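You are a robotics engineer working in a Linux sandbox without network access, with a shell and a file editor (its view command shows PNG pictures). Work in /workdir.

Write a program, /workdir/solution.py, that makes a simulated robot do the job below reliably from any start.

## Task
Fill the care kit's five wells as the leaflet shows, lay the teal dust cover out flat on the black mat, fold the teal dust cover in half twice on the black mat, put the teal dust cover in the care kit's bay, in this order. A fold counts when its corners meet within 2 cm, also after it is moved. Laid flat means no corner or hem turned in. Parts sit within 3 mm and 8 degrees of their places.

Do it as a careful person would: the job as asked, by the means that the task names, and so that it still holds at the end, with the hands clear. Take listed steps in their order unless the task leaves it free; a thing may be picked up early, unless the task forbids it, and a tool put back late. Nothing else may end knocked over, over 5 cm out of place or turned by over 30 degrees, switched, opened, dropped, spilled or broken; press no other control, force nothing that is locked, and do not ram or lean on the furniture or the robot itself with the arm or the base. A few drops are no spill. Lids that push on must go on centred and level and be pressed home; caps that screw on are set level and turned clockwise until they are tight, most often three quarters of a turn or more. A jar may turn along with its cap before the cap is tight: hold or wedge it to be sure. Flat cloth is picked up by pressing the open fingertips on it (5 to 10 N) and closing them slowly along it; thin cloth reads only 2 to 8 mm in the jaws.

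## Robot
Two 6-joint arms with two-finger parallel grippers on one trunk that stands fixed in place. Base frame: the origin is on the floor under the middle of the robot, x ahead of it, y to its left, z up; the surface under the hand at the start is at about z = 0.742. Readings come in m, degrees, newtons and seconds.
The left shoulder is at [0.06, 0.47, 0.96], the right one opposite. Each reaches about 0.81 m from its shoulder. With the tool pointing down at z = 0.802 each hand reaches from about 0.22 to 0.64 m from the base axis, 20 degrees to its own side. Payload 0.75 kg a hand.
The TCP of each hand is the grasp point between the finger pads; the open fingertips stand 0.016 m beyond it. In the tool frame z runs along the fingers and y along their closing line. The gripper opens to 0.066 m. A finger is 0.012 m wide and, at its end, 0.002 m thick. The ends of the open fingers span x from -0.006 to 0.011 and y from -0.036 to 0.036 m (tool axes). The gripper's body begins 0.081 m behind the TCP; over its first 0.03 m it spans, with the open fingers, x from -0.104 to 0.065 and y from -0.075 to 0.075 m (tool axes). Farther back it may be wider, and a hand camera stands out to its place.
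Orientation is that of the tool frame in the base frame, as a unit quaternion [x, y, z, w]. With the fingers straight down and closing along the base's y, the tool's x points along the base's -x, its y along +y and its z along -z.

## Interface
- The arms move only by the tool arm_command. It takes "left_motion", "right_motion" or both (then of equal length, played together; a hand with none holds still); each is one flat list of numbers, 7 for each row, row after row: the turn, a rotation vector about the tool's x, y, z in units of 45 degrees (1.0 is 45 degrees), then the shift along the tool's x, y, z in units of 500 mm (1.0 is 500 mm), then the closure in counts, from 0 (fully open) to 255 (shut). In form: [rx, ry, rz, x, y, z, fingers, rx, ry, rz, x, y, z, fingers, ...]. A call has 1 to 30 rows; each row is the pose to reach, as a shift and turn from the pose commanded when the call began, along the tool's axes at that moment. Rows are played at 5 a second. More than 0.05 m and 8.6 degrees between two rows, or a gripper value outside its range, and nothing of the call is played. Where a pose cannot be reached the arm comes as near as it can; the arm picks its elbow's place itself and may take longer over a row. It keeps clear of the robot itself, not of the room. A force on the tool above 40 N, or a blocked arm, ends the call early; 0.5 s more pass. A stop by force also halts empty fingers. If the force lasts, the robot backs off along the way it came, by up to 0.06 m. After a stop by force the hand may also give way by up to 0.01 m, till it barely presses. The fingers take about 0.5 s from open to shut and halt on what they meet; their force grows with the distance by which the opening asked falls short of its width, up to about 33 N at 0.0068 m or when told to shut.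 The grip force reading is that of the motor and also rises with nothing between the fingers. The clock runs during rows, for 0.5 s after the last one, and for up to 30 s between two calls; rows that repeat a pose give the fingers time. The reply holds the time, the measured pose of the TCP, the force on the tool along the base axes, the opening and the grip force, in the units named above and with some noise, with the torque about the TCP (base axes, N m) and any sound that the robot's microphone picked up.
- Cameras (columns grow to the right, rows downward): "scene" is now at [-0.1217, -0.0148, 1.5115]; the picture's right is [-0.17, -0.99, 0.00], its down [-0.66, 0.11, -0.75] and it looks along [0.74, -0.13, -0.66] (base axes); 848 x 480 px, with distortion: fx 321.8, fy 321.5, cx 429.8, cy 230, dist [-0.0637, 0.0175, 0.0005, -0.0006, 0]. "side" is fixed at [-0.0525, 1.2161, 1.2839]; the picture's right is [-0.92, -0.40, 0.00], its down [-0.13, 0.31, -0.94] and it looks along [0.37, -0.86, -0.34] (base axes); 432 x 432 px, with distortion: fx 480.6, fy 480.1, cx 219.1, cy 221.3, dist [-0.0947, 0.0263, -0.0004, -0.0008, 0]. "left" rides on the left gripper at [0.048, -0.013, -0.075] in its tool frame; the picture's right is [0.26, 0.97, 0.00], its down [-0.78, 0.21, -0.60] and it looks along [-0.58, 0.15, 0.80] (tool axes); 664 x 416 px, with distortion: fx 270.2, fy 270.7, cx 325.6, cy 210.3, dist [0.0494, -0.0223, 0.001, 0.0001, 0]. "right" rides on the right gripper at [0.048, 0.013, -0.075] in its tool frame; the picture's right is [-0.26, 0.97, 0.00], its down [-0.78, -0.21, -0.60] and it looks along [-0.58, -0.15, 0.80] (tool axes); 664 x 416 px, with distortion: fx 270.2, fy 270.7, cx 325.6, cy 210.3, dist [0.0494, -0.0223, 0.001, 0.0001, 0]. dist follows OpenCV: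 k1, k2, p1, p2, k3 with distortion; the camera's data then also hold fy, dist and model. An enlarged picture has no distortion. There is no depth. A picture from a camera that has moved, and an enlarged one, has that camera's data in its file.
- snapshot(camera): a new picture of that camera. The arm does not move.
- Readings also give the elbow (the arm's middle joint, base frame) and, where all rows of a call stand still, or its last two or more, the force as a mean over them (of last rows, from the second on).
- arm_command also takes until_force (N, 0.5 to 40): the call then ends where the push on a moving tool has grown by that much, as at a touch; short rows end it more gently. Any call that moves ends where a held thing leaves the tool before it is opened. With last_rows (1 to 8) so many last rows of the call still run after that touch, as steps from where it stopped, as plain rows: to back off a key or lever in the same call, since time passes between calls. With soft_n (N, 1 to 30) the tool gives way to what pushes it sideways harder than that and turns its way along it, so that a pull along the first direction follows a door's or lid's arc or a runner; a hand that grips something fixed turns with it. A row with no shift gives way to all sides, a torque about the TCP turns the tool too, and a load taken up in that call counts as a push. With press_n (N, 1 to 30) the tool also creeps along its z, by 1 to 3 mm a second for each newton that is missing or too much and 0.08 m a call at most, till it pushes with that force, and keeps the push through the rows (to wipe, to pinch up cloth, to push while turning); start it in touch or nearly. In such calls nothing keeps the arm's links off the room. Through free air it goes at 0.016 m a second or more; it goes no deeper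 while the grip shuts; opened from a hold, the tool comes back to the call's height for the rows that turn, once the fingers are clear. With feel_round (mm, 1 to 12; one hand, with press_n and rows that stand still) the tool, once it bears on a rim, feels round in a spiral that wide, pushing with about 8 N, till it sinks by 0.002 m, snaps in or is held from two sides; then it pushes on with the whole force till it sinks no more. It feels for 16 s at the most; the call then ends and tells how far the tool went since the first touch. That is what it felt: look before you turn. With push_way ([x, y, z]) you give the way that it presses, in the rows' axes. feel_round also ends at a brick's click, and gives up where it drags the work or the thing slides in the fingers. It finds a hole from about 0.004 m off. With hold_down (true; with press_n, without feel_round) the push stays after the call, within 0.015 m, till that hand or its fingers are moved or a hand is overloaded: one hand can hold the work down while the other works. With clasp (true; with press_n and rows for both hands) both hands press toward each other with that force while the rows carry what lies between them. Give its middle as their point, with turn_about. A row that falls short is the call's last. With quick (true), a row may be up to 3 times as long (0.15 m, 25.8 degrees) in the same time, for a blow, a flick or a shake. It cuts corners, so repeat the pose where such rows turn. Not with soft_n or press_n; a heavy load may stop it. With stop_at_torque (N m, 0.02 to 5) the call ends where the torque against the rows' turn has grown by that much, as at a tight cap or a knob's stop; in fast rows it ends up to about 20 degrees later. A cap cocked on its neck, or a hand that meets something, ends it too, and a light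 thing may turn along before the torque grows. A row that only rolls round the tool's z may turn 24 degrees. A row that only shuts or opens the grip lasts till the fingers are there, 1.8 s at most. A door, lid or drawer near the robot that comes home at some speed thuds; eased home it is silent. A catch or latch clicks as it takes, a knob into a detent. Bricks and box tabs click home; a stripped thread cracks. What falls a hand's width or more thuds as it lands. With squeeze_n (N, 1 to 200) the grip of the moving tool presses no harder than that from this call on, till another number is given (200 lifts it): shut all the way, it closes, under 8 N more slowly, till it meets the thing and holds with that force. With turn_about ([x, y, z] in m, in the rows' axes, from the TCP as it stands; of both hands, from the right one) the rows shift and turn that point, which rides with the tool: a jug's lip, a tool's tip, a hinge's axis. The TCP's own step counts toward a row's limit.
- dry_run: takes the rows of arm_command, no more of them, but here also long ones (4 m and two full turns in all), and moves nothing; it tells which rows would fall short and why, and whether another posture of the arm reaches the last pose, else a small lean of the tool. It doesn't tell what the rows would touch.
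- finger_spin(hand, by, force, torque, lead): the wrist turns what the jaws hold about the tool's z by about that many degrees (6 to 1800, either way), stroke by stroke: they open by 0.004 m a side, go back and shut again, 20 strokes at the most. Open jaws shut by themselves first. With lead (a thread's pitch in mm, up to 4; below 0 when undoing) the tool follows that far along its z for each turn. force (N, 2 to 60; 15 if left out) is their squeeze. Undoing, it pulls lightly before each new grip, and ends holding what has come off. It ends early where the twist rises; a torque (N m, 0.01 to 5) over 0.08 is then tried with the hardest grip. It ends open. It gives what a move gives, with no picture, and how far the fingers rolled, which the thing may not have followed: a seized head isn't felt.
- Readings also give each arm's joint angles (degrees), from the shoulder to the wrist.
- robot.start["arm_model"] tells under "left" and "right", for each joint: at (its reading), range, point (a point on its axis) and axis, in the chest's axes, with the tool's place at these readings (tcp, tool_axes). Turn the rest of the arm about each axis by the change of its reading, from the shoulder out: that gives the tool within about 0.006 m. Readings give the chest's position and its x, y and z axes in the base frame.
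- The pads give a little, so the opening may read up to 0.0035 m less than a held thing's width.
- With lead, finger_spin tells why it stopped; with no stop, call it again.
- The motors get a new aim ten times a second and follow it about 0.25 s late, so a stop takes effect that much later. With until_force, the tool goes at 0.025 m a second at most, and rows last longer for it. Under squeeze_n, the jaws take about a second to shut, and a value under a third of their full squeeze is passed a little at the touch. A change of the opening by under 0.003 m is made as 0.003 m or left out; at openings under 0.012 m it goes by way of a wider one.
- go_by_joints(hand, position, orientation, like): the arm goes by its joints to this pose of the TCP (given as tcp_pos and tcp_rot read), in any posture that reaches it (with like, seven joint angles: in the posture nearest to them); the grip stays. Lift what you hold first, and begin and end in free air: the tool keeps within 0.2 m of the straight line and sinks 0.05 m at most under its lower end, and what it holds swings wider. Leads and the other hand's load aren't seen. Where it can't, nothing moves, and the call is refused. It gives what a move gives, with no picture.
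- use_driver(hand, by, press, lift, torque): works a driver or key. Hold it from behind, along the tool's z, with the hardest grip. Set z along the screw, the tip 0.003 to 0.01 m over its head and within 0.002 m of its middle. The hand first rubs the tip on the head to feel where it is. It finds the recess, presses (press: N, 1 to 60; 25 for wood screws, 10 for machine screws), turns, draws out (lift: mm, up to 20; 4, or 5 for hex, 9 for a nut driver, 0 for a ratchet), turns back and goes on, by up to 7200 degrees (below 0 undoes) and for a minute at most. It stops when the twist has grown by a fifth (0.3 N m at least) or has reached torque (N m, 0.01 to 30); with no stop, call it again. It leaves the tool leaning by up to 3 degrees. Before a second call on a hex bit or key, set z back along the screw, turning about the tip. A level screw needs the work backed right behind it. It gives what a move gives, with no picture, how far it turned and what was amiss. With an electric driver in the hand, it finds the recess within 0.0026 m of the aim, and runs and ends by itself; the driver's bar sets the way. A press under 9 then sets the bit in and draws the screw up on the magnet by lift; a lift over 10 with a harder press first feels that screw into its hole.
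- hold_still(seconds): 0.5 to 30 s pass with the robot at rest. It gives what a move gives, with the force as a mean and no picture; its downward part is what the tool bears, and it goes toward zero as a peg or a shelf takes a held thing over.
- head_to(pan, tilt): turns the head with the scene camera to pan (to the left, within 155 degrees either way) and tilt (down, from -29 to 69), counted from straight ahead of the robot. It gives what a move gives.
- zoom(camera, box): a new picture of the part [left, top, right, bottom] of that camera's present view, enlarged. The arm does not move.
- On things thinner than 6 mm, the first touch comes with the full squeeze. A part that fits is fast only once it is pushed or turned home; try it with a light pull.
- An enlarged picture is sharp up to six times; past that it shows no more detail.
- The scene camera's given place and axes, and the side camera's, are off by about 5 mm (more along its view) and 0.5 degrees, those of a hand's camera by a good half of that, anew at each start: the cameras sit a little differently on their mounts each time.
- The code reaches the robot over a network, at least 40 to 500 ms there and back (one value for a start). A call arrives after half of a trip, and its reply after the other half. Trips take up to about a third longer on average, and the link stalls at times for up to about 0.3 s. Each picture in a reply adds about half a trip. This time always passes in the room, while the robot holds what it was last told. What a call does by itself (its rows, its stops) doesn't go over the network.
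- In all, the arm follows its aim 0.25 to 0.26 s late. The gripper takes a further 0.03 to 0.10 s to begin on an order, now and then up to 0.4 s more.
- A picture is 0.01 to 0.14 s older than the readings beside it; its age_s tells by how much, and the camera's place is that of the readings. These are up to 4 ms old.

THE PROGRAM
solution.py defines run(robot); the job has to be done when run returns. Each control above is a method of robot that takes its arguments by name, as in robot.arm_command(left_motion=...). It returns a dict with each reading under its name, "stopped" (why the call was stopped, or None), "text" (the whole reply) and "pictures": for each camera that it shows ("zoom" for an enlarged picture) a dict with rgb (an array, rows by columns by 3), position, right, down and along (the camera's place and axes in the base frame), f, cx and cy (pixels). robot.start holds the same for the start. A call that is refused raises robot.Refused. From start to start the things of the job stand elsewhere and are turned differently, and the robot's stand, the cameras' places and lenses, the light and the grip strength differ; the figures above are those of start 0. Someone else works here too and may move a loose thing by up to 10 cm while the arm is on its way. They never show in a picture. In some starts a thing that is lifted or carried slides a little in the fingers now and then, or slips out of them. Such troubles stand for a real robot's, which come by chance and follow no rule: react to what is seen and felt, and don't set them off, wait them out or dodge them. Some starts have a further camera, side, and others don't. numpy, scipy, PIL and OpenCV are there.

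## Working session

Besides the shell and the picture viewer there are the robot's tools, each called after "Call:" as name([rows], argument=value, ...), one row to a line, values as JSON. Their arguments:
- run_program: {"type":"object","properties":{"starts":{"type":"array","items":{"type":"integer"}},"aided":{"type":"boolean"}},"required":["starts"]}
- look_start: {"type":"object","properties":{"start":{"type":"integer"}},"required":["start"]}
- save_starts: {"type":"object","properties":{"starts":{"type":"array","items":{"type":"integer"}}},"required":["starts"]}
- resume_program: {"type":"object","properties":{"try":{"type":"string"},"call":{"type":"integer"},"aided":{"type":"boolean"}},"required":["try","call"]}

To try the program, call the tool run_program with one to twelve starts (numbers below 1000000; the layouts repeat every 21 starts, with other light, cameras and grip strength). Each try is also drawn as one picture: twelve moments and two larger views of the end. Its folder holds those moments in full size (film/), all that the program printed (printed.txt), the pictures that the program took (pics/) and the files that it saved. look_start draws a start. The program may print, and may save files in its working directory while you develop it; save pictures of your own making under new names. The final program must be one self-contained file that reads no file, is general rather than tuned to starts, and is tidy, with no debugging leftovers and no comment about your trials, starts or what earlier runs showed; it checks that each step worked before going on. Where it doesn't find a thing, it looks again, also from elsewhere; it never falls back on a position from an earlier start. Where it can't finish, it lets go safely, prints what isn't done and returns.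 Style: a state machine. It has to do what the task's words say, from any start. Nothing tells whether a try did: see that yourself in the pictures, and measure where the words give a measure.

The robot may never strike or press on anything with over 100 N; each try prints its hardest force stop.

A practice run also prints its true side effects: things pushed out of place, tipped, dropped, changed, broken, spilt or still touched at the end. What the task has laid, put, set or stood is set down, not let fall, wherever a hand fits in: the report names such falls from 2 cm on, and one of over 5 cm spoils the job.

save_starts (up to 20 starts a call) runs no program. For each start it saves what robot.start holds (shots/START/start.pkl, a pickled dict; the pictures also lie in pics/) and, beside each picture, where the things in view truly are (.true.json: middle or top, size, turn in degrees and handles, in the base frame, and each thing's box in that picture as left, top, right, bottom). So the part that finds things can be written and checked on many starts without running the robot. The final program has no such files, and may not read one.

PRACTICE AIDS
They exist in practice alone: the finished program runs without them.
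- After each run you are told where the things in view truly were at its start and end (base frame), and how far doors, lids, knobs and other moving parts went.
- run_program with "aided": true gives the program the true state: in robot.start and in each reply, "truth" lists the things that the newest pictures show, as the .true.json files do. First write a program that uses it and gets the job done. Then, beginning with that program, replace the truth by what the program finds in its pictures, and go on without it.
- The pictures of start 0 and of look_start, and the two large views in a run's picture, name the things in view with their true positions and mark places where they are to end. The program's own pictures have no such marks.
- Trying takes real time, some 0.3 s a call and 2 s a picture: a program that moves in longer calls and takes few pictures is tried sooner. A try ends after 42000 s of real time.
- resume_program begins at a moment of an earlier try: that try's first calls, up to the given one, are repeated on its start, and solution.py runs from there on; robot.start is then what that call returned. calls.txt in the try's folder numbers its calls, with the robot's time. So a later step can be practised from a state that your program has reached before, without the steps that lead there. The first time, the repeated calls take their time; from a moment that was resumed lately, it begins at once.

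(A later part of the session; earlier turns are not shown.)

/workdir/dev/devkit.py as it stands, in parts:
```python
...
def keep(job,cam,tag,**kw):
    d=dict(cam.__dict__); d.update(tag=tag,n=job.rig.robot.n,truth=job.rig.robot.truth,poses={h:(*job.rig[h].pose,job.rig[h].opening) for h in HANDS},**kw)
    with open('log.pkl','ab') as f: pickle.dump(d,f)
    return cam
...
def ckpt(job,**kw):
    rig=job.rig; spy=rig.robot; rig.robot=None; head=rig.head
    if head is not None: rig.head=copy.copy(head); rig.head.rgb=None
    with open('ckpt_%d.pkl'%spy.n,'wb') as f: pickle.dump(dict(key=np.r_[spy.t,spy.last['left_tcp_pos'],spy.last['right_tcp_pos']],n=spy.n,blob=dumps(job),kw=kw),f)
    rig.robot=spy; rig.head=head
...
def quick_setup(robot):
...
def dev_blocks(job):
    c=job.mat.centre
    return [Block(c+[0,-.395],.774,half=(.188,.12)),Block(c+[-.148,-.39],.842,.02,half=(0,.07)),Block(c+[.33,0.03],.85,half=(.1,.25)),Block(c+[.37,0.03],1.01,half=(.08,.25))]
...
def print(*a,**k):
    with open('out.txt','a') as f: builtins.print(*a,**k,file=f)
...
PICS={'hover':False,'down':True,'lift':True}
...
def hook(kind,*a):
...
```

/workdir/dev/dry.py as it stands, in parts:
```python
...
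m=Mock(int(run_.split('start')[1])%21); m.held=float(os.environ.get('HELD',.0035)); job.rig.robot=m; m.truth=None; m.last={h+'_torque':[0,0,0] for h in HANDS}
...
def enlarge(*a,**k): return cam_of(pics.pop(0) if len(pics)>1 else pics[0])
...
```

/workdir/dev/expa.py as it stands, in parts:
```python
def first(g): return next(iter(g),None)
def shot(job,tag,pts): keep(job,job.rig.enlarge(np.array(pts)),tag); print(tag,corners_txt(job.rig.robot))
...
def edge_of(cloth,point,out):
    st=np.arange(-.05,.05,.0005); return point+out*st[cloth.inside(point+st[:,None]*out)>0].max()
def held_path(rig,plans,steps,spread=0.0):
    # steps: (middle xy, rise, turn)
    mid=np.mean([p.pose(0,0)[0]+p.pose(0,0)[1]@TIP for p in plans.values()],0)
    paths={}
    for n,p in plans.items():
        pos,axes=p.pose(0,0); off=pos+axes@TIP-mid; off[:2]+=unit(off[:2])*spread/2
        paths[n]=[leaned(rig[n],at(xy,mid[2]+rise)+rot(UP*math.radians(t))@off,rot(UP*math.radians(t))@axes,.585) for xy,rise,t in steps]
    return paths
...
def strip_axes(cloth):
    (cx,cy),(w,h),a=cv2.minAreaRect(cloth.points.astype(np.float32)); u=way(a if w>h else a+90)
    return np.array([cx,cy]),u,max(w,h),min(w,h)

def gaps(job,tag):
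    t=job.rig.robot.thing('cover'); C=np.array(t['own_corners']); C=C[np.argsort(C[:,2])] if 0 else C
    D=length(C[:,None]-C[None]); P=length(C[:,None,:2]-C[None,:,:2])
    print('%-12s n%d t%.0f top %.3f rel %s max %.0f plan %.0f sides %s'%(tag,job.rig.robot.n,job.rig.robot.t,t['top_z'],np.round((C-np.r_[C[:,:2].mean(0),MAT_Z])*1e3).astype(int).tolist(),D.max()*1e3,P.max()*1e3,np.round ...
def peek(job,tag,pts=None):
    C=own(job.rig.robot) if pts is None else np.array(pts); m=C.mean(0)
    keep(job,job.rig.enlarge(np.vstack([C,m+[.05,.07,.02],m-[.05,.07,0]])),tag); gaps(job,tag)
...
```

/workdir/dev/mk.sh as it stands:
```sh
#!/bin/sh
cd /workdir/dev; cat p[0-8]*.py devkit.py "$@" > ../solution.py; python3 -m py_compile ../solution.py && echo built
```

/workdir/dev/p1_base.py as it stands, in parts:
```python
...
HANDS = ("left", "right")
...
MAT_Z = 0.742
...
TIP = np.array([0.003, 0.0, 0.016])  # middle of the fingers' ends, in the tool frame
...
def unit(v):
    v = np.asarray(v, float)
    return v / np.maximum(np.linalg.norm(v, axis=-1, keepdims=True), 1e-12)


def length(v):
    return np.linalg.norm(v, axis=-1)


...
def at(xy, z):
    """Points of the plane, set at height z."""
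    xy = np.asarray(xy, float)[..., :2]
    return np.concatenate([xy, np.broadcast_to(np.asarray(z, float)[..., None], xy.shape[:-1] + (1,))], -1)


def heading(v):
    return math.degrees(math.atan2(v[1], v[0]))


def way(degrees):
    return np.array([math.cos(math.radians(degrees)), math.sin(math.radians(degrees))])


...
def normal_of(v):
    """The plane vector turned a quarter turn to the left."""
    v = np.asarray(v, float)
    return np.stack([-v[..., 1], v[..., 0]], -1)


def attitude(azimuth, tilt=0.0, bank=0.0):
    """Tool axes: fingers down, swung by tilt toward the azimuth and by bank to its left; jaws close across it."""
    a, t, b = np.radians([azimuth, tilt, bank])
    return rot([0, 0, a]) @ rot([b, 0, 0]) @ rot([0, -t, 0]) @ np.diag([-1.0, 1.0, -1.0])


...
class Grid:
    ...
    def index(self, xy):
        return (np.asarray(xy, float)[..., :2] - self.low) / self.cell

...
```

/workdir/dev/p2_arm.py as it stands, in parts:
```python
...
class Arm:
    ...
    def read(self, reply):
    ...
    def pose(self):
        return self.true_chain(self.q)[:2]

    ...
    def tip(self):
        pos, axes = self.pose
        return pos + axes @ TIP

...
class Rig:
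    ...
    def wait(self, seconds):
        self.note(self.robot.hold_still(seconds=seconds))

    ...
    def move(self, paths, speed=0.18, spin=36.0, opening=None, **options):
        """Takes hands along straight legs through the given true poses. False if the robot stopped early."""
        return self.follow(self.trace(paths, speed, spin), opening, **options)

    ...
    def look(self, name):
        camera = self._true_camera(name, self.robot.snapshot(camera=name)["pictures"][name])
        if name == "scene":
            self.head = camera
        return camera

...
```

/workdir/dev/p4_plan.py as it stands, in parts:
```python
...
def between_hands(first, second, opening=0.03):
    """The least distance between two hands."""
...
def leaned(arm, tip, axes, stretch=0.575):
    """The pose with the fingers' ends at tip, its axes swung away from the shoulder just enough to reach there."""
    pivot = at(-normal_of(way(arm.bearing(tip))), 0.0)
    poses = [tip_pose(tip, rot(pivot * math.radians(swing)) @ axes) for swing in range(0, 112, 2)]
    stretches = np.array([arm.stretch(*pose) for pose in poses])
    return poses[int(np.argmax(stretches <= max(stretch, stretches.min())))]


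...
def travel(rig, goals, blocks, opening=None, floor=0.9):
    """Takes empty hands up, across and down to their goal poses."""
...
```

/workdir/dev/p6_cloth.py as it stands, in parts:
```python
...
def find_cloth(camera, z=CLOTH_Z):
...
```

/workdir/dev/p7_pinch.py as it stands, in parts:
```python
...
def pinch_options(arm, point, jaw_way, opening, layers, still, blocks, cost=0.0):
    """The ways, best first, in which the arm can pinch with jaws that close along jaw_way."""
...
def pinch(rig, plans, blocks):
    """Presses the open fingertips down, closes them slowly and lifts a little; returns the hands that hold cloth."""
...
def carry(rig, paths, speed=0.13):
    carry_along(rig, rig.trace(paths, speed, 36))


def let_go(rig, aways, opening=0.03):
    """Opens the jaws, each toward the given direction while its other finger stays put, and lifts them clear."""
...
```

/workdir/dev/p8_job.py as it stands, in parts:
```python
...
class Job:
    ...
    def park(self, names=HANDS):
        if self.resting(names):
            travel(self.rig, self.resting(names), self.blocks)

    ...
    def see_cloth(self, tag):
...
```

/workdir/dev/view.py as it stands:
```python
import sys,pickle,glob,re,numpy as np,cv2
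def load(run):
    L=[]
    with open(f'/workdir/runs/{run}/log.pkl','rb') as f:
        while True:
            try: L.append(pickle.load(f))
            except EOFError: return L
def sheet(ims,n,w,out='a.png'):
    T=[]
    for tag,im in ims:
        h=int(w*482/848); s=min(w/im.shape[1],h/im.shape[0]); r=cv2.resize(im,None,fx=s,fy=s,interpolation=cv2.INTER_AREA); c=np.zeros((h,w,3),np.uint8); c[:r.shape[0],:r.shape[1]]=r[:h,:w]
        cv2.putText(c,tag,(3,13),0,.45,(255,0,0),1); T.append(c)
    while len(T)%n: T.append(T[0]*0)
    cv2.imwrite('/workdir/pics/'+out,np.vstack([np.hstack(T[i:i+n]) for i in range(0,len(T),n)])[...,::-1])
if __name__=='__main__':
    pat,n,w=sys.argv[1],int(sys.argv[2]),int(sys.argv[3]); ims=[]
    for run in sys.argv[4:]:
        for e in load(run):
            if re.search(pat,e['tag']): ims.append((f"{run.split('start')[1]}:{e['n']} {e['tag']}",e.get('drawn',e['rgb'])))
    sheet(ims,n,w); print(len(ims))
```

View /workdir/pics/a.png

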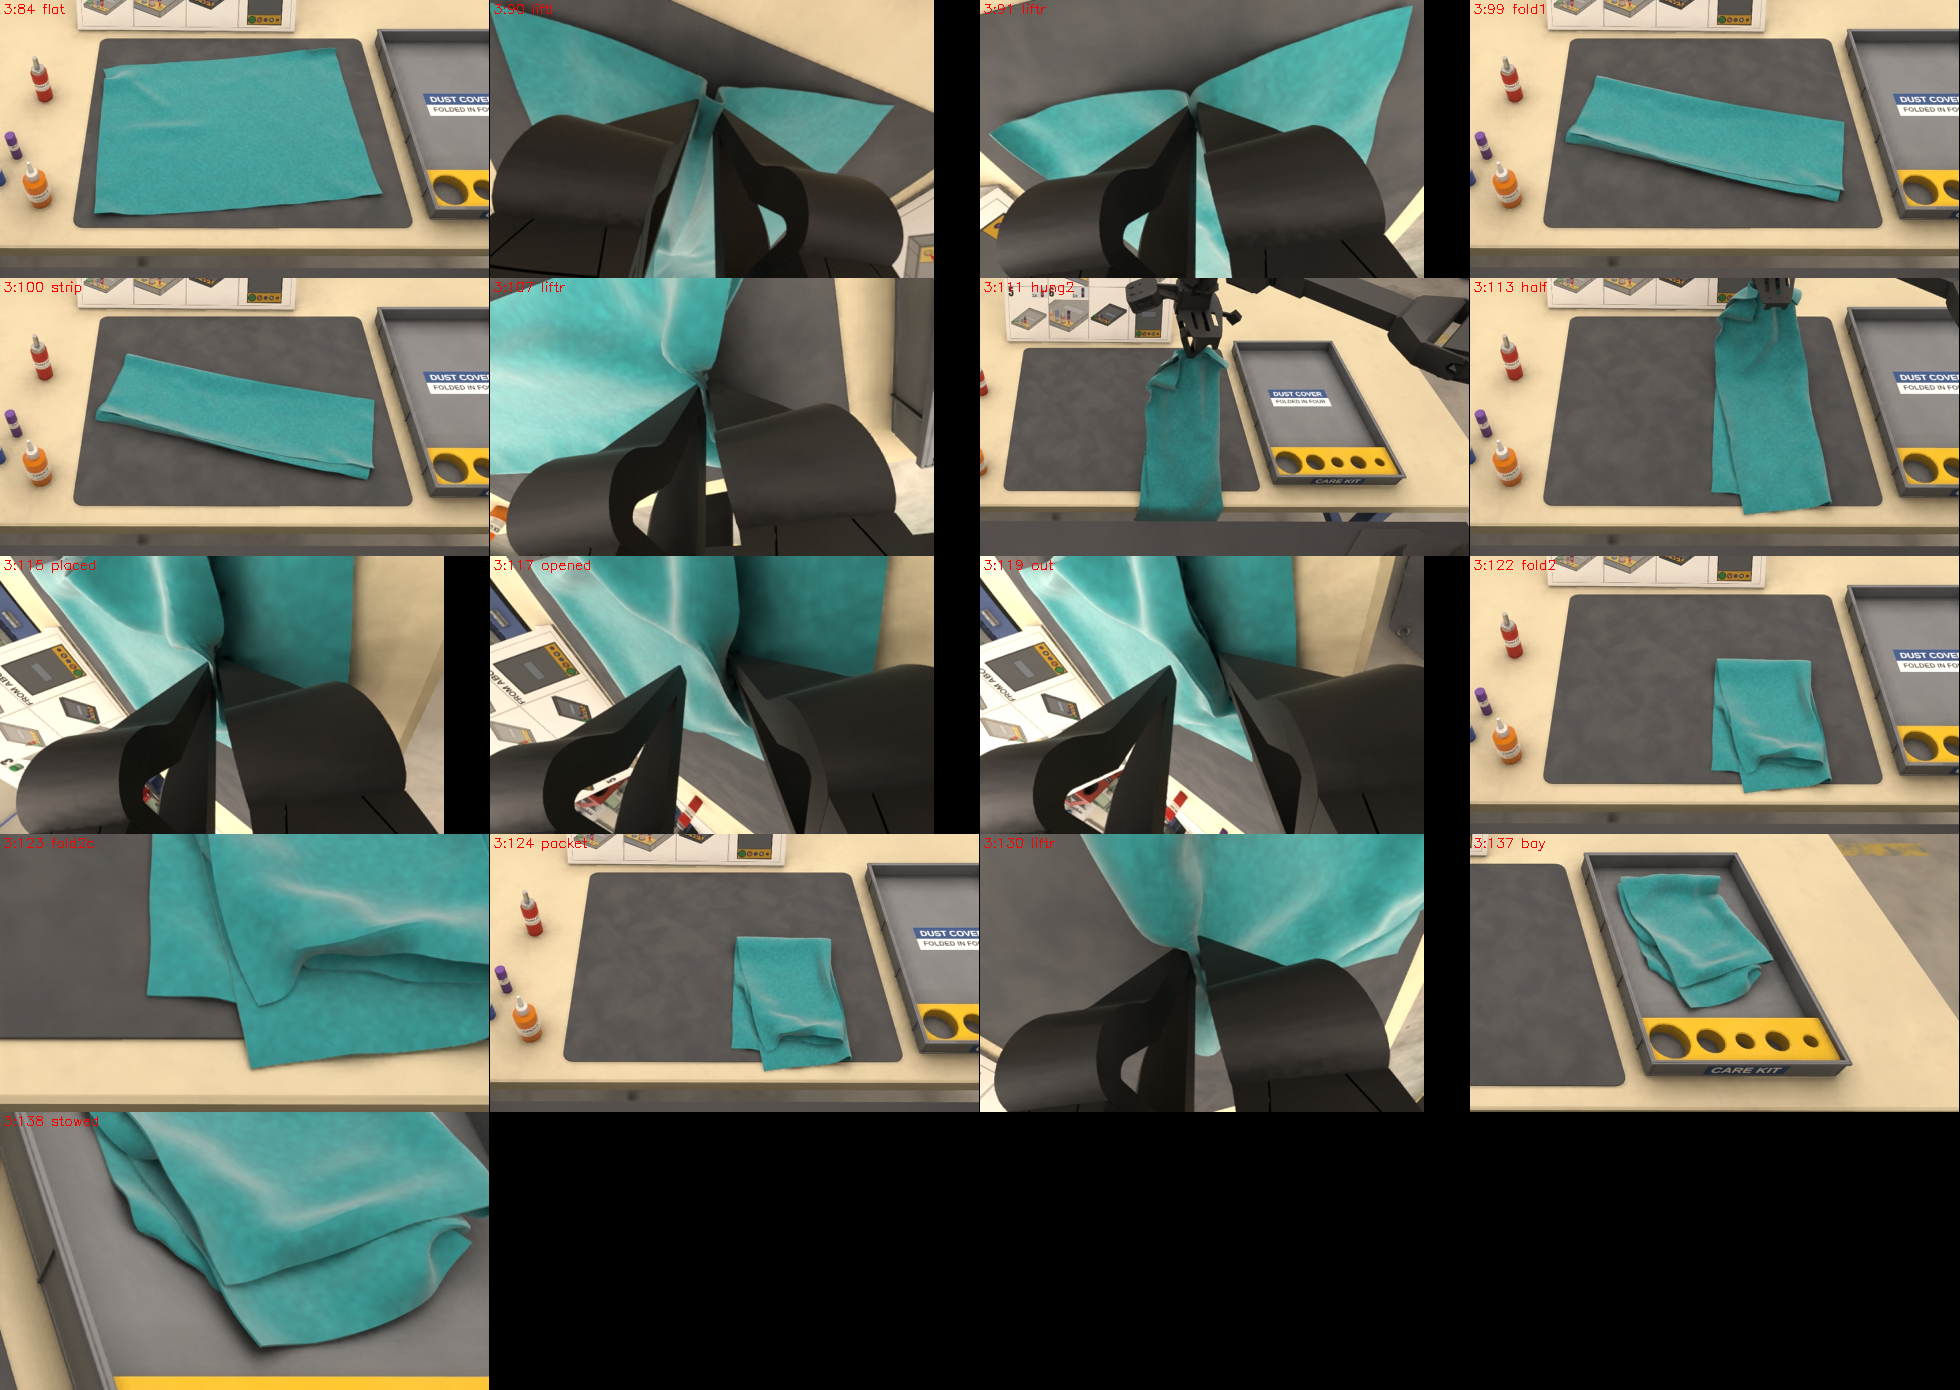

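```bash
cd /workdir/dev
cat > exp18.py <<'E'
def middle_of(cloth):
    mid,u,L,B=strip_axes(cloth); n=normal_of(u); n=n*np.sign(n[0]); u=normal_of(n)
    ends=[edge_of(cloth,mid+sg*u*(L/2-.01)+n*(B/2-.025),sg*u) for sg in (-1,1)]; m=mid+u*(((ends[0]+ends[1])/2-mid)@u)
    O=[edge_of(cloth,m+u*d+n*B/2,n) for d in (-.03,.03)]; M=edge_of(cloth,m-n*B/2,-n)
    print('strip',mid,u,L,B,'O',O,'M',M)
    return O,M,n
def wide(job,tag):
    c=job.mat.centre; cam=keep(job,job.rig.enlarge(at([c+[-.2,-.24],c+[-.2,.24],c+[.14,.24],c+[.14,-.24]],MAT_Z)),tag); gaps(job,tag); return cam
def tent(job):
    rig=job.rig; cloth=job.see_cloth('strip'); c=job.mat.centre; O,M,n=middle_of(cloth)
    near,far=('right','left') if c[1]>0 else ('left','right')
    plan=first(pinch_options(rig[far],(O[0]+O[1])/2-n*.005,heading(O[1]-O[0]),.06,(2,2),0,job.blocks))
    if not pinch(rig,{far:plan},job.blocks): return False
    print('held',rig[far].opening); wide(job,'lift')
    for back,h in ((.02,.06),(.04,.07)):
        carry(rig,held_path(rig,{far:plan},[(plan.point-n*back,h,0)]),.05); cam=wide(job,'tent%.0f'%(back*1e3))
    job.t=near,far,plan,M,n; return True
def arch(job):
    rig=job.rig; near,far,plan,M,n=job.t; c=job.mat.centre; cloth=find_cloth(wide(job,'tent')); u=normal_of(n)
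    E=np.mean([edge_of(cloth,M+u*d,-n) for d in (-.035,.035)],0); print('hem moved',(E-M)@n)
    p=first(p for p in pinch_options(rig[near],E+n*.016,heading(u),.062,(2,2),0,job.blocks) if p.tilt*(way(p.azimuth)@n)>30 and between_hands(p.pose(.035),rig[far].pose,.06)>.012)
    PICS.update(hover=True,down=True,shut=True)
    if not pinch(rig,{near:p},job.blocks): return False
    print('held',rig[near].opening); wide(job,'both')
    plan=copy.copy(plan); mid=(p.point+rig[far].tip[:2])/2; plan.point=p.point+n*.128; plans={near:p,far:plan}
    turn=90-heading(plans['left'].point-plans['right'].point); top=.19; y=np.clip(0,c[1]-.15,c[1]+.15); end=np.array([c[0]+.045,y]); e=way(0)
    carry(rig,held_path(rig,plans,[(mid,.1,0),(mid,top+.045,0)]),.08); shot(job,'hung2',[[.3,-.2,1.0],[.6,.2,1.0],[.6,-.2,1.0],[.3,0,.74]])
    carry(rig,held_path(rig,plans,[((mid+end-e*top)/2,top+.055,turn/2),(end-e*(top+.012),top+.05,turn)]),.08)
    rig.wait(.7); shot(job,'hung3',[[.3,-.2,1.0],[.5,.2,1.0],[.5,-.2,1.0],[.3,0,.74]])
    carry(rig,held_path(rig,plans,[(end-e*b,z,turn) for b,z in ((top+.007,top+.01),(.026,.04),(.007,.017),(0,.011))]),.08)
    gaps(job,'laid'); let_go(rig,{h:e for h in HANDS},.05)
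    job.park(); job.see_cloth('fold2'); peek(job,'fold2c'); return True
def run(robot):
    global JOB
    spy,job,rig=quick_setup(robot); JOB=job; PICS.clear(); PICS['lift']=True; job.blocks=dev_blocks(job); job.bay=job.mat.centre+[.035,-.395]; rig.look('scene'); st=job.kw['state']
    try:
        for a,f,b in (('fold_once',crease1,'fold_twice'),('fold_twice',tent,'arch'),('arch',arch,'stow')):
            if st==a and f(job): st=b; ckpt(job,state=st); print('== CKPT',st,spy.n)
    except Exception:
        import traceback; print(traceback.format_exc())
E
./mk.sh expa.py exp18.py; python3 dry.py 030_start3 99 030_start3:strip 2>&1 | tail -14
```

```text
built
    if not pinch(rig,{near:p},job.blocks): return False
           ~~~~~^^^^^^^^^^^^^^^^^^^^^^^^^
  File "solution.py", line 1415, in pinch
    travel(rig, {name: plan.pose(0.035) for name, plan in plans.items()}, blocks,
    ~~~~~~^^^^^^^^^^^^^^^^^^^^^^^^^^^^^^^^^^^^^^^^^^^^^^^^^^^^^^^^^^^^^^^^^^^^^^^
           {name: plan.opening for name, plan in plans.items()})
           ^^^^^^^^^^^^^^^^^^^^^^^^^^^^^^^^^^^^^^^^^^^^^^^^^^^^^
  File "solution.py", line 806, in travel
    postures = route(rig, goals, blocks, (floor, floor + 0.07, floor + 0.15))
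  File "solution.py", line 795, in route
    raise Trouble("there is no clear way for the hand")
sol.Trouble: there is no clear way for the hand

sim t 17 calls 7 gap 61 between 100 minq5 1.07
```

```bash
cd /workdir/dev; python3 - <<'E'
s=open('p7_pinch.py').read()
s=s.replace('''    travel(rig, {name: plan.pose(0.035) for name, plan in plans.items()}, blocks,
           {name: plan.opening for name, plan in plans.items()})
    hook("hover", rig, plans)
''','''    travel(rig, {name: plan.pose(0.035) for name, plan in plans.items()}, blocks,
           {name: plan.opening for name, plan in plans.items()})
    return pinch_here(rig, plans)


def pinch_here(rig, plans):
    hook("hover", rig, plans)
''')
open('p7_pinch.py','w').write(s)
s=open('exp18.py').read()
s=s.replace("    if not pinch(rig,{near:p},job.blocks): return False","""    h=p.pose(.035); travel(rig,{near:leaned(rig[near],h[0]+h[1]@TIP-at(n*.05,0),h[1])},job.blocks,p.opening,.82); rig.move({near:[h]},.08)
    if not pinch_here(rig,{near:p}): return False""")
open('exp18.py','w').write(s)
E
./mk.sh expa.py exp18.py; python3 dry.py 030_start3 99 030_start3:strip 2>&1 | tail -12
```

```text
built
                 ~^^^^^
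  File "solution.py", line 2326, in arch
    carry(rig,held_path(rig,plans,[((mid+end-e*top)/2,top+.055,turn/2),(end-e*(top+.012),top+.05,turn)]),.08)
    ~~~~~^^^^^^^^^^^^^^^^^^^^^^^^^^^^^^^^^^^^^^^^^^^^^^^^^^^^^^^^^^^^^^^^^^^^^^^^^^^^^^^^^^^^^^^^^^^^^^^^^^^^
  File "solution.py", line 1456, in carry
    carry_along(rig, rig.trace(paths, speed, 36))
                     ~~~~~~~~~^^^^^^^^^^^^^^^^^^
  File "solution.py", line 416, in trace
    raise Trouble(f"the {name} hand cannot reach {np.round(pose[0], 3)}")
sol.Trouble: the left hand cannot reach [0.333 0.034 1.002]

sim t 43 calls 15 gap 4 between 18 minq5 0.79
```

```bash
cd /workdir/dev; cat >> dry.py <<'E'
print({h:np.degrees(m.q[h]).round() for h in HANDS},{h:m.A[h].pose for h in HANDS})
E
python3 dry.py 030_start3 99 030_start3:strip 2>&1 | grep -v "^ *\(File\|~\|carry\|raise\)" | tail -22
```

```text
SEE strip 0  area 0.0646
strip [ 0.448  -0.0779] [0.2397 0.9709] 0.4452439546585083 0.15902507305145264 O [array([ 0.5109, -0.1295]), array([ 0.5258, -0.0714])] M [ 0.3754 -0.0652]
  PINCH right cost 0.61 [ 0.5135 -0.0993] w 0.060 az -14 tilt 10 (2, 2) 0
held 0.0035
== CKPT arch 7
hem moved -3.3260591652401473e-18
  PINCH left cost 5.42 [ 0.3909 -0.069 ] w 0.062 az 166 tilt -40 (2, 2) 0
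held 0.0035
Traceback (most recent call last):
sol.Trouble: the left hand cannot reach [0.333 0.034 1.002]

sim t 43 calls 15 gap 4 between 18 minq5 0.79
{'left': array([  72.,   39.,   53.,  -41.,   68., -114.]), 'right': array([44., 38., 46., -9., 84., 60.])} {'left': (array([ 0.3595, -0.0604,  0.994 ]), array([[ 0.7439, -0.2378,  0.6245],
       [-0.1817, -0.9713, -0.1534],
       [ 0.6431,  0.0006, -0.7658]])), 'right': (array([ 0.4945, -0.0967,  0.9976]), array([[-0.9374,  0.246 ,  0.2466],
       [ 0.2597,  0.9654,  0.0239],
       [-0.2322,  0.0864, -0.9688]]))}
```

```bash
cd /workdir/dev; python3 - <<'E'
s=open('exp18.py').read()
s=s.replace("if p.tilt*(way(p.azimuth)@n)>30 and between_hands(p.pose(.035),rig[far].pose,.06)>.012)","if p.tilt>25 and way(p.azimuth)@n>0 and (print(p.tilt,between_hands(p.pose(.035),rig[far].pose,.06)) or between_hands(p.pose(.035),rig[far].pose,.06)>.01))")
s=s.replace("""        carry(rig,held_path(rig,{far:plan},[(plan.point-n*back,h,0)]),.05); cam""","""        carry(rig,{far:[leaned(rig[far],at(plan.point-n*back,MAT_Z+h),attitude(plan.azimuth,0),.585)]},.05); cam""").replace("((.02,.06),(.04,.07))","((.018,.06),(.035,.07))")
open('exp18.py','w').write(s)
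E
./mk.sh expa.py exp18.py; python3 dry.py 030_start3 99 030_start3:strip 2>&1 | grep -v "^ *\(File\|~\|carry\|raise\)" | tail -18
```

```text
built
held 0.0035
== CKPT arch 7
hem moved -3.3260591652401473e-18
28 0.0
34 0.0
40 0.009045427442171369
Traceback (most recent call last):
AttributeError: 'NoneType' object has no attribute 'pose'

sim t 17 calls 7 gap 61 between 100 minq5 1.07
{'left': array([-27., -15., 106.,  -5.,  89.,   2.]), 'right': array([42., 52., 52., -0., 75., 58.])} {'left': (array([0.304 , 0.6109, 1.0586]), array([[-0.8686, -0.4955, -0.0067],
       [-0.4955,  0.8686, -0.0073],
       [ 0.0095, -0.003 , -1.    ]])), 'right': (array([ 0.4825, -0.0916,  0.8281]), array([[-0.9688,  0.2477,  0.0002],
       [ 0.2477,  0.9688,  0.0001],
       [-0.0001,  0.0001, -1.    ]]))}
```

```bash
cd /workdir/dev; sed -i 's/rig\[far\].pose,.06)>.01))/rig[far].pose,.06)>.002))/' exp18.py; ./mk.sh expa.py exp18.py; python3 dry.py 030_start3 99 030_start3:strip 2>&1 | grep -v "^ *\(File\|~\|carry\|raise\)" | tail -12 | cut -c1-150
```

```text
built
34 0.0
40 0.009045427442171369
  PINCH left cost 2.87 [ 0.3909 -0.069 ] w 0.062 az -14 tilt 40 (2, 2) 0
held 0.0035
SEE fold2 20  area 0.0646
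== CKPT stow 20
sim t 55 calls 20 gap 18 between 9 minq5 0.59
{'left': array([-27., -16., 107.,  -5.,  89.,   2.]), 'right': array([-30., -16., 107.,  -1.,  88.,   1.])} {'left': (array([0.3024, 0.6101, 1.0602]),
       [-0.5   ,  0.866 ,  0.0003],
       [-0.0006, -0.    , -1.    ]])), 'right': (array([ 0.3024, -0.6099,  1.0602]), array([[-0.866 ,  0.5   ,  0.0005],
       [ 0.5   ,  0.866 , -0.0003],
       [-0.0006, -0.    , -1.    ]]))}
```

Call:
resume_program(try="030_start3", call=99, aided=true)

```text
start 3: the program ran to its end; ended at 234 s after 8 calls; force stops 0; side effects: none; picture: runs/031_start3/film.png
truly, at the start (base frame, m): small grease tub middle [0.44, 0.466, 0.764], turned 74.0 degrees; oil dropper bottle middle [0.327, 0.223, 0.789], turned 61.0 degrees; spare tap tube middle [0.359, 0.294, 0.784], turned -77.0 degrees; push grease gun middle [0.532, 0.251, 0.789], turned 36.0 degrees; fuse vial middle [0.407, 0.275, 0.768], turned -98.0 degrees; teal dust cover middle [0.46, -0.152, 0.767], its own corners [[0.502, -0.112, 0.743], [0.579, -0.156, 0.743], [0.43, -0.1, 0.767], [0.304, -0.143, 0.743]], 20% lying open; black mat top [0.48, -0.08, 0.742], turned -90.0 degrees; care kit's bay top [0.515, -0.475, 0.744], turned -90.0 degrees
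truly, at the end (base frame, m): small grease tub middle [0.44, 0.466, 0.764], turned 74.0 degrees; oil dropper bottle middle [0.327, 0.223, 0.789], turned 61.0 degrees; spare tap tube middle [0.359, 0.294, 0.784], turned -77.0 degrees; push grease gun middle [0.532, 0.251, 0.789], turned 36.0 degrees; fuse vial middle [0.407, 0.275, 0.768], turned -98.0 degrees; teal dust cover middle [0.441, -0.079, 0.746], its own corners [[0.433, 0.152, 0.744], [0.437, 0.145, 0.762], [0.335, -0.279, 0.755], [0.338, -0.27, 0.743]], 47% lying open; black mat top [0.48, -0.08, 0.742], turned -90.0 degrees; care kit's bay top [0.515, -0.475, 0.744], turned -90.0 degrees; care kit leaflet middle [0.795, 0.004, 0.873], turned -91.0 degrees; care kit case middle [0.482, -0.475, 0.757], turned -90.0 degrees
```

```bash
cd /workdir; d=$(ls -d runs/* | tail -1); echo $d; grep -v "off \[" $d/out.txt | cut -c1-220; cd dev; python3 view.py '.' 4 490 $(basename $d)
```

```text
runs/031_start3
resumed from (np.float64(0.0029999999999997763), '/workdir/runs/030_start3/ckpt_99.pkl')
SEE strip 101 open 0.48 top 0.763 [[0.433, 0.152, 0.744], [0.437, 0.145, 0.762], [0.335, -0.279, 0.755], [0.338, -0.27, 0.743]] sides [0.02  0.436 0.015 0.433] diag [0.442 0.427] area 0.0646
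strip [ 0.4481 -0.078 ] [0.2398 0.9708] 0.44524338841438293 0.15903645753860474 O [array([ 0.511 , -0.1296]), array([ 0.5259, -0.0714])] M [ 0.3755 -0.0652]
  PINCH right cost 0.61 [ 0.5136 -0.0993] w 0.060 az -14 tilt 10 (2, 2) 0
2
```

View /workdir/pics/a.png

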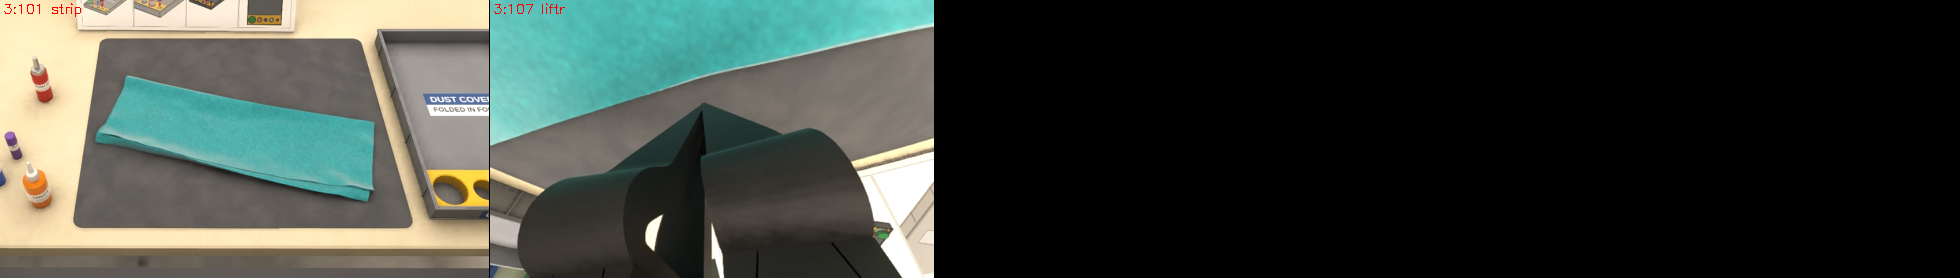

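```bash
cd /workdir/dev; python3 - <<'E'
s=open('exp18.py').read()
s=s.replace("""    plan=first(pinch_options(rig[far],(O[0]+O[1])/2-n*.005,heading(O[1]-O[0]),.06,(2,2),0,job.blocks))
    if not pinch(rig,{far:plan},job.blocks): return False
""","""    PICS.update(down=True)
    for inset in (.012,.016,.02):
        plan=first(pinch_options(rig[far],(O[0]+O[1])/2-n*inset,heading(O[1]-O[0]),.06,(2,2),0,job.blocks))
        if pinch(rig,{far:plan},job.blocks): break
    else: return False
""")
open('exp18.py','w').write(s)
E
./mk.sh expa.py exp18.py
```

```text
built
```

Call:
resume_program(try="030_start3", call=99, aided=true)

```text
start 3: the program ran to its end; ended at 236 s after 15 calls; force stops 0; side effects: kit cover is still touched; picture: runs/032_start3/film.png
truly, at the start (base frame, m): small grease tub middle [0.44, 0.466, 0.764], turned 74.0 degrees; oil dropper bottle middle [0.327, 0.223, 0.789], turned 61.0 degrees; spare tap tube middle [0.359, 0.294, 0.784], turned -77.0 degrees; push grease gun middle [0.532, 0.251, 0.789], turned 36.0 degrees; fuse vial middle [0.407, 0.275, 0.768], turned -98.0 degrees; teal dust cover middle [0.46, -0.152, 0.767], its own corners [[0.502, -0.112, 0.743], [0.579, -0.156, 0.743], [0.43, -0.1, 0.767], [0.304, -0.143, 0.743]], 20% lying open; black mat top [0.48, -0.08, 0.742], turned -90.0 degrees; care kit's bay top [0.515, -0.475, 0.744], turned -90.0 degrees
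truly, at the end (base frame, m): small grease tub middle [0.44, 0.466, 0.764], turned 74.0 degrees; oil dropper bottle middle [0.327, 0.223, 0.789], turned 61.0 degrees; spare tap tube middle [0.359, 0.294, 0.784], turned -77.0 degrees; push grease gun middle [0.532, 0.251, 0.789], turned 36.0 degrees; fuse vial middle [0.407, 0.275, 0.768], turned -98.0 degrees; teal dust cover middle [0.446, -0.076, 0.758], its own corners [[0.44, 0.149, 0.743], [0.449, 0.124, 0.756], [0.376, -0.265, 0.75], [0.34, -0.268, 0.743]], 42% lying open; black mat top [0.48, -0.08, 0.742], turned -90.0 degrees; care kit's bay top [0.515, -0.475, 0.744], turned -90.0 degrees; care kit leaflet middle [0.795, 0.004, 0.873], turned -91.0 degrees; care kit case middle [0.482, -0.475, 0.757], turned -90.0 degrees
```

```bash
cd /workdir; d=$(ls -d runs/* | tail -1); echo $d; grep -v "off \[" $d/out.txt | cut -c1-220; cd dev; python3 view.py '.' 4 490 $(basename $d)
```

```text
runs/032_start3
resumed from (np.float64(0.0029999999999997763), '/workdir/runs/030_start3/ckpt_99.pkl')
SEE strip 101 open 0.48 top 0.763 [[0.433, 0.152, 0.744], [0.437, 0.145, 0.762], [0.335, -0.279, 0.755], [0.338, -0.27, 0.743]] sides [0.02  0.436 0.015 0.433] diag [0.442 0.427] area 0.0646
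strip [ 0.4481 -0.078 ] [0.2398 0.9708] 0.44523876905441284 0.1590152531862259 O [array([ 0.511 , -0.1296]), array([ 0.5249, -0.0712])] M [ 0.3755 -0.0652]
  PINCH right cost 0.60 [ 0.5063 -0.0975] w 0.060 az -13 tilt 10 (2, 2) 0
held 0.0023
lift         n109 t233 top 0.793 rel [[41, 214, 1], [48, 191, 12], [-31, -202, 9], [-56, -203, 1]] max 428 plan 428 sides [ 26 401  26 428]
tent18       n111 t234 top 0.818 rel [[39, 214, 1], [48, 190, 13], [-28, -201, 9], [-60, -203, 1]] max 429 plan 429 sides [ 28 398  33 429]
tent35       n113 t236 top 0.828 rel [[39, 214, 1], [48, 189, 14], [-25, -200, 8], [-61, -203, 1]] max 429 plan 429 sides [ 30 396  37 429]
== CKPT arch 113
tent         n114 t236 top 0.828 rel [[39, 214, 1], [48, 189, 14], [-25, -200, 8], [-61, -203, 1]] max 429 plan 429 sides [ 30 396  37 429]
hem moved 0.002999999999999949
28 0.0
34 0.0
40 0.0
Traceback (most recent call last):
  File "solution.py", line 2339, in run
    if st==a and f(job): st=b; ckpt(job,state=st); print('== CKPT',st,spy.n)
                 ~^^^^^
  File "solution.py", line 2323, in arch
    h=p.pose(.035); travel(rig,{near:leaned(rig[near],h[0]+h[1]@TIP-at(n*.05,0),h[1])},job.blocks,p.opening,.82); rig.move({near:[h]},.08)
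      ^^^^^^
AttributeError: 'NoneType' object has no attribute 'pose'

7
```

View /workdir/pics/a.png

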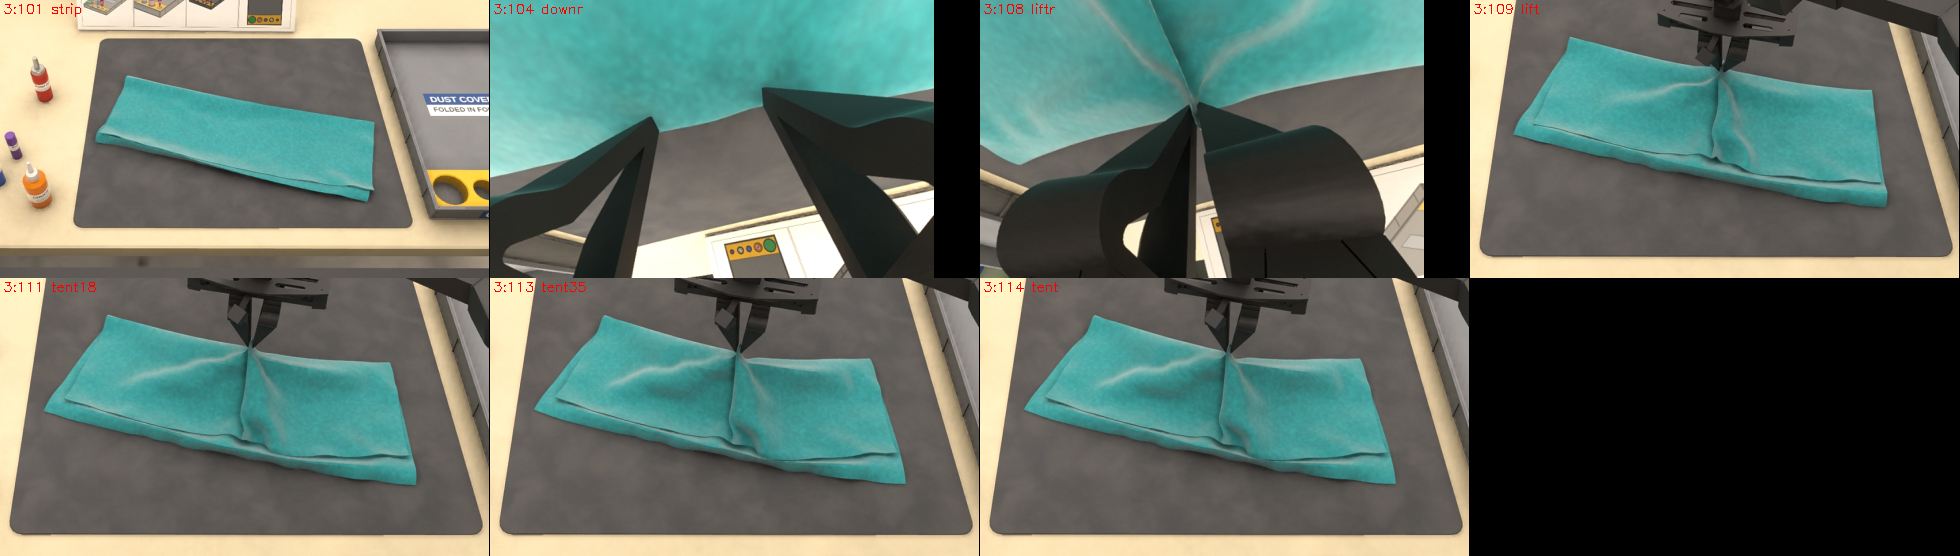

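```bash
cd /workdir/dev; python3 - <<'E'
s=open('exp18.py').read()
a=s.index("    for back,h in"); b=s.index("    job.t=near")
s=s[:a]+s[b:]
a=s.index("    E=np.mean("); b=s.index("    PICS.update(hover")
s=s[:a]+"""    P=cloth.points; K=[P[np.argmax(P@(sg*u-n))] for sg in (-1,1)]; u=unit(K[1]-K[0]); E=edge_of(cloth,(K[0]+K[1])/2,-n); print('hem',K,length(K[1]-K[0]),E,M)
    p=first(p for p in pinch_options(rig[near],E+n*.008,heading(u),.06,(1,1),0,job.blocks) if p.tilt>25 and way(p.azimuth)@n>0 and (print(p.tilt,between_hands(p.pose(.035),rig[far].pose,.06)) or between_hands(p.pose(.035),rig[far].pose,.06)>.008))
"""+s[b:]
s=s.replace("plan.point=p.point+n*.128","plan.point=p.point+unit(plan.point-p.point)*.136")
open('exp18.py','w').write(s)
E
./mk.sh expa.py exp18.py; python3 dry.py 030_start3 99 030_start3:strip 032_start3:^lift$ 2>&1 | grep -v "^ *\(File\|~\|carry\|raise\)" | tail -16 | head -11| cut -c1-150
```

```text
built
held 0.0035
== CKPT arch 5
hem [array([ 0.337 , -0.2676]), array([0.4346, 0.1475])] 0.42639751632861933 [ 0.3824 -0.0592] [ 0.3754 -0.0652]
28 0.0
34 0.005904946943668998
40 0.017805000664297282
  PINCH left cost 2.88 [ 0.3902 -0.0611] w 0.060 az -13 tilt 40 (1, 1) 0
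held 0.0035
SEE fold2 18  area 0.0654
== CKPT stow 18
sim t 53 calls 18 gap 16 between 15 minq5 0.57
```

Call:
resume_program(try="030_start3", call=99, aided=true)

```text
start 3: the program ran to its end; ended at 273 s after 33 calls; force stops 0; side effects: none; picture: runs/033_start3/film.png
truly, at the start (base frame, m): small grease tub middle [0.44, 0.466, 0.764], turned 74.0 degrees; oil dropper bottle middle [0.327, 0.223, 0.789], turned 61.0 degrees; spare tap tube middle [0.359, 0.294, 0.784], turned -77.0 degrees; push grease gun middle [0.532, 0.251, 0.789], turned 36.0 degrees; fuse vial middle [0.407, 0.275, 0.768], turned -98.0 degrees; teal dust cover middle [0.46, -0.152, 0.767], its own corners [[0.502, -0.112, 0.743], [0.579, -0.156, 0.743], [0.43, -0.1, 0.767], [0.304, -0.143, 0.743]], 20% lying open; black mat top [0.48, -0.08, 0.742], turned -90.0 degrees; care kit's bay top [0.515, -0.475, 0.744], turned -90.0 degrees
truly, at the end (base frame, m): small grease tub middle [0.44, 0.466, 0.764], turned 74.0 degrees; oil dropper bottle middle [0.327, 0.223, 0.789], turned 61.0 degrees; spare tap tube middle [0.359, 0.294, 0.784], turned -77.0 degrees; push grease gun middle [0.532, 0.251, 0.789], turned 36.0 degrees; fuse vial middle [0.407, 0.275, 0.768], turned -98.0 degrees; teal dust cover middle [0.45, 0.002, 0.749], its own corners [[0.346, 0.096, 0.743], [0.361, 0.054, 0.743], [0.334, 0.049, 0.749], [0.343, 0.086, 0.743]], 29% lying open; black mat top [0.48, -0.08, 0.742], turned -90.0 degrees; care kit's bay top [0.515, -0.475, 0.744], turned -90.0 degrees; care kit case middle [0.482, -0.475, 0.757], turned -90.0 degrees
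```

```bash
cd /workdir; d=$(ls -d runs/* | tail -1); echo $d; grep -v "off \[" $d/out.txt | cut -c1-220; cd dev; python3 view.py 'tent|hoverl|downl|shutl|liftl|both|hung|fold2' 4 490 $(basename $d)
```

```text
runs/033_start3
resumed from (np.float64(0.0029999999999997763), '/workdir/runs/030_start3/ckpt_99.pkl')
SEE strip 101 open 0.48 top 0.763 [[0.433, 0.152, 0.744], [0.437, 0.145, 0.762], [0.335, -0.279, 0.755], [0.338, -0.27, 0.743]] sides [0.02  0.436 0.015 0.433] diag [0.442 0.427] area 0.0646
strip [ 0.4481 -0.078 ] [0.2398 0.9708] 0.44523876905441284 0.1590152531862259 O [array([ 0.511 , -0.1296]), array([ 0.5249, -0.0712])] M [ 0.3755 -0.0652]
  PINCH right cost 0.60 [ 0.5063 -0.0975] w 0.060 az -13 tilt 10 (2, 2) 0
held 0.0025
lift         n109 t231 top 0.794 rel [[40, 214, 1], [47, 192, 11], [-31, -204, 9], [-57, -202, 1]] max 428 plan 428 sides [ 26 403  28 428]
== CKPT arch 109
tent         n110 t231 top 0.794 rel [[40, 214, 1], [47, 192, 11], [-31, -204, 8], [-57, -202, 1]] max 428 plan 428 sides [ 26 403  28 428]
hem [array([ 0.3361, -0.267 ]), array([0.4346, 0.1478])] 0.42635572295518576 [ 0.3829 -0.059 ] [ 0.3755 -0.0652]
28 0.0
34 0.005975856954934605
40 0.01795702161586716
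  PINCH left cost 2.87 [ 0.3907 -0.0609] w 0.060 az -13 tilt 40 (1, 1) 0
held 0.0021
both         n121 t249 top 0.808 rel [[28, 186, 1], [40, 166, 5], [-21, -179, 8], [-47, -172, 1]] max 368 plan 368 sides [ 24 350  28 366]
hung2 open 0.06 top 1.008 [[0.36, -0.045, 0.792], [0.392, -0.032, 0.802], [0.405, -0.084, 0.787], [0.379, -0.048, 0.794]] sides [0.036 0.056 0.045 0.019] diag [0.06  0.022]
hung3 open 0.07 top 1.011 [[0.328, 0.097, 0.794], [0.344, 0.051, 0.791], [0.297, 0.041, 0.791], [0.327, 0.076, 0.796]] sides [0.049 0.048 0.046 0.021] diag [0.064 0.031]
laid         n127 t263 top 0.785 rel [[2, 26, 3], [17, -16, 1], [-15, -24, 5], [-4, 15, 1]] max 53 plan 53 sides [45 33 41 13]
SEE fold2 131 open 0.29 top 0.776 [[0.346, 0.096, 0.743], [0.361, 0.054, 0.743], [0.334, 0.049, 0.749], [0.343, 0.086, 0.743]] sides [0.045 0.028 0.039 0.01 ] diag [0.049 0.037] area 0.0399
fold2c       n132 t272 top 0.776 rel [[0, 25, 1], [15, -17, 1], [-12, -22, 7], [-3, 15, 1]] max 49 plan 49 sides [45 28 39 10]
== CKPT stow 132
10
```

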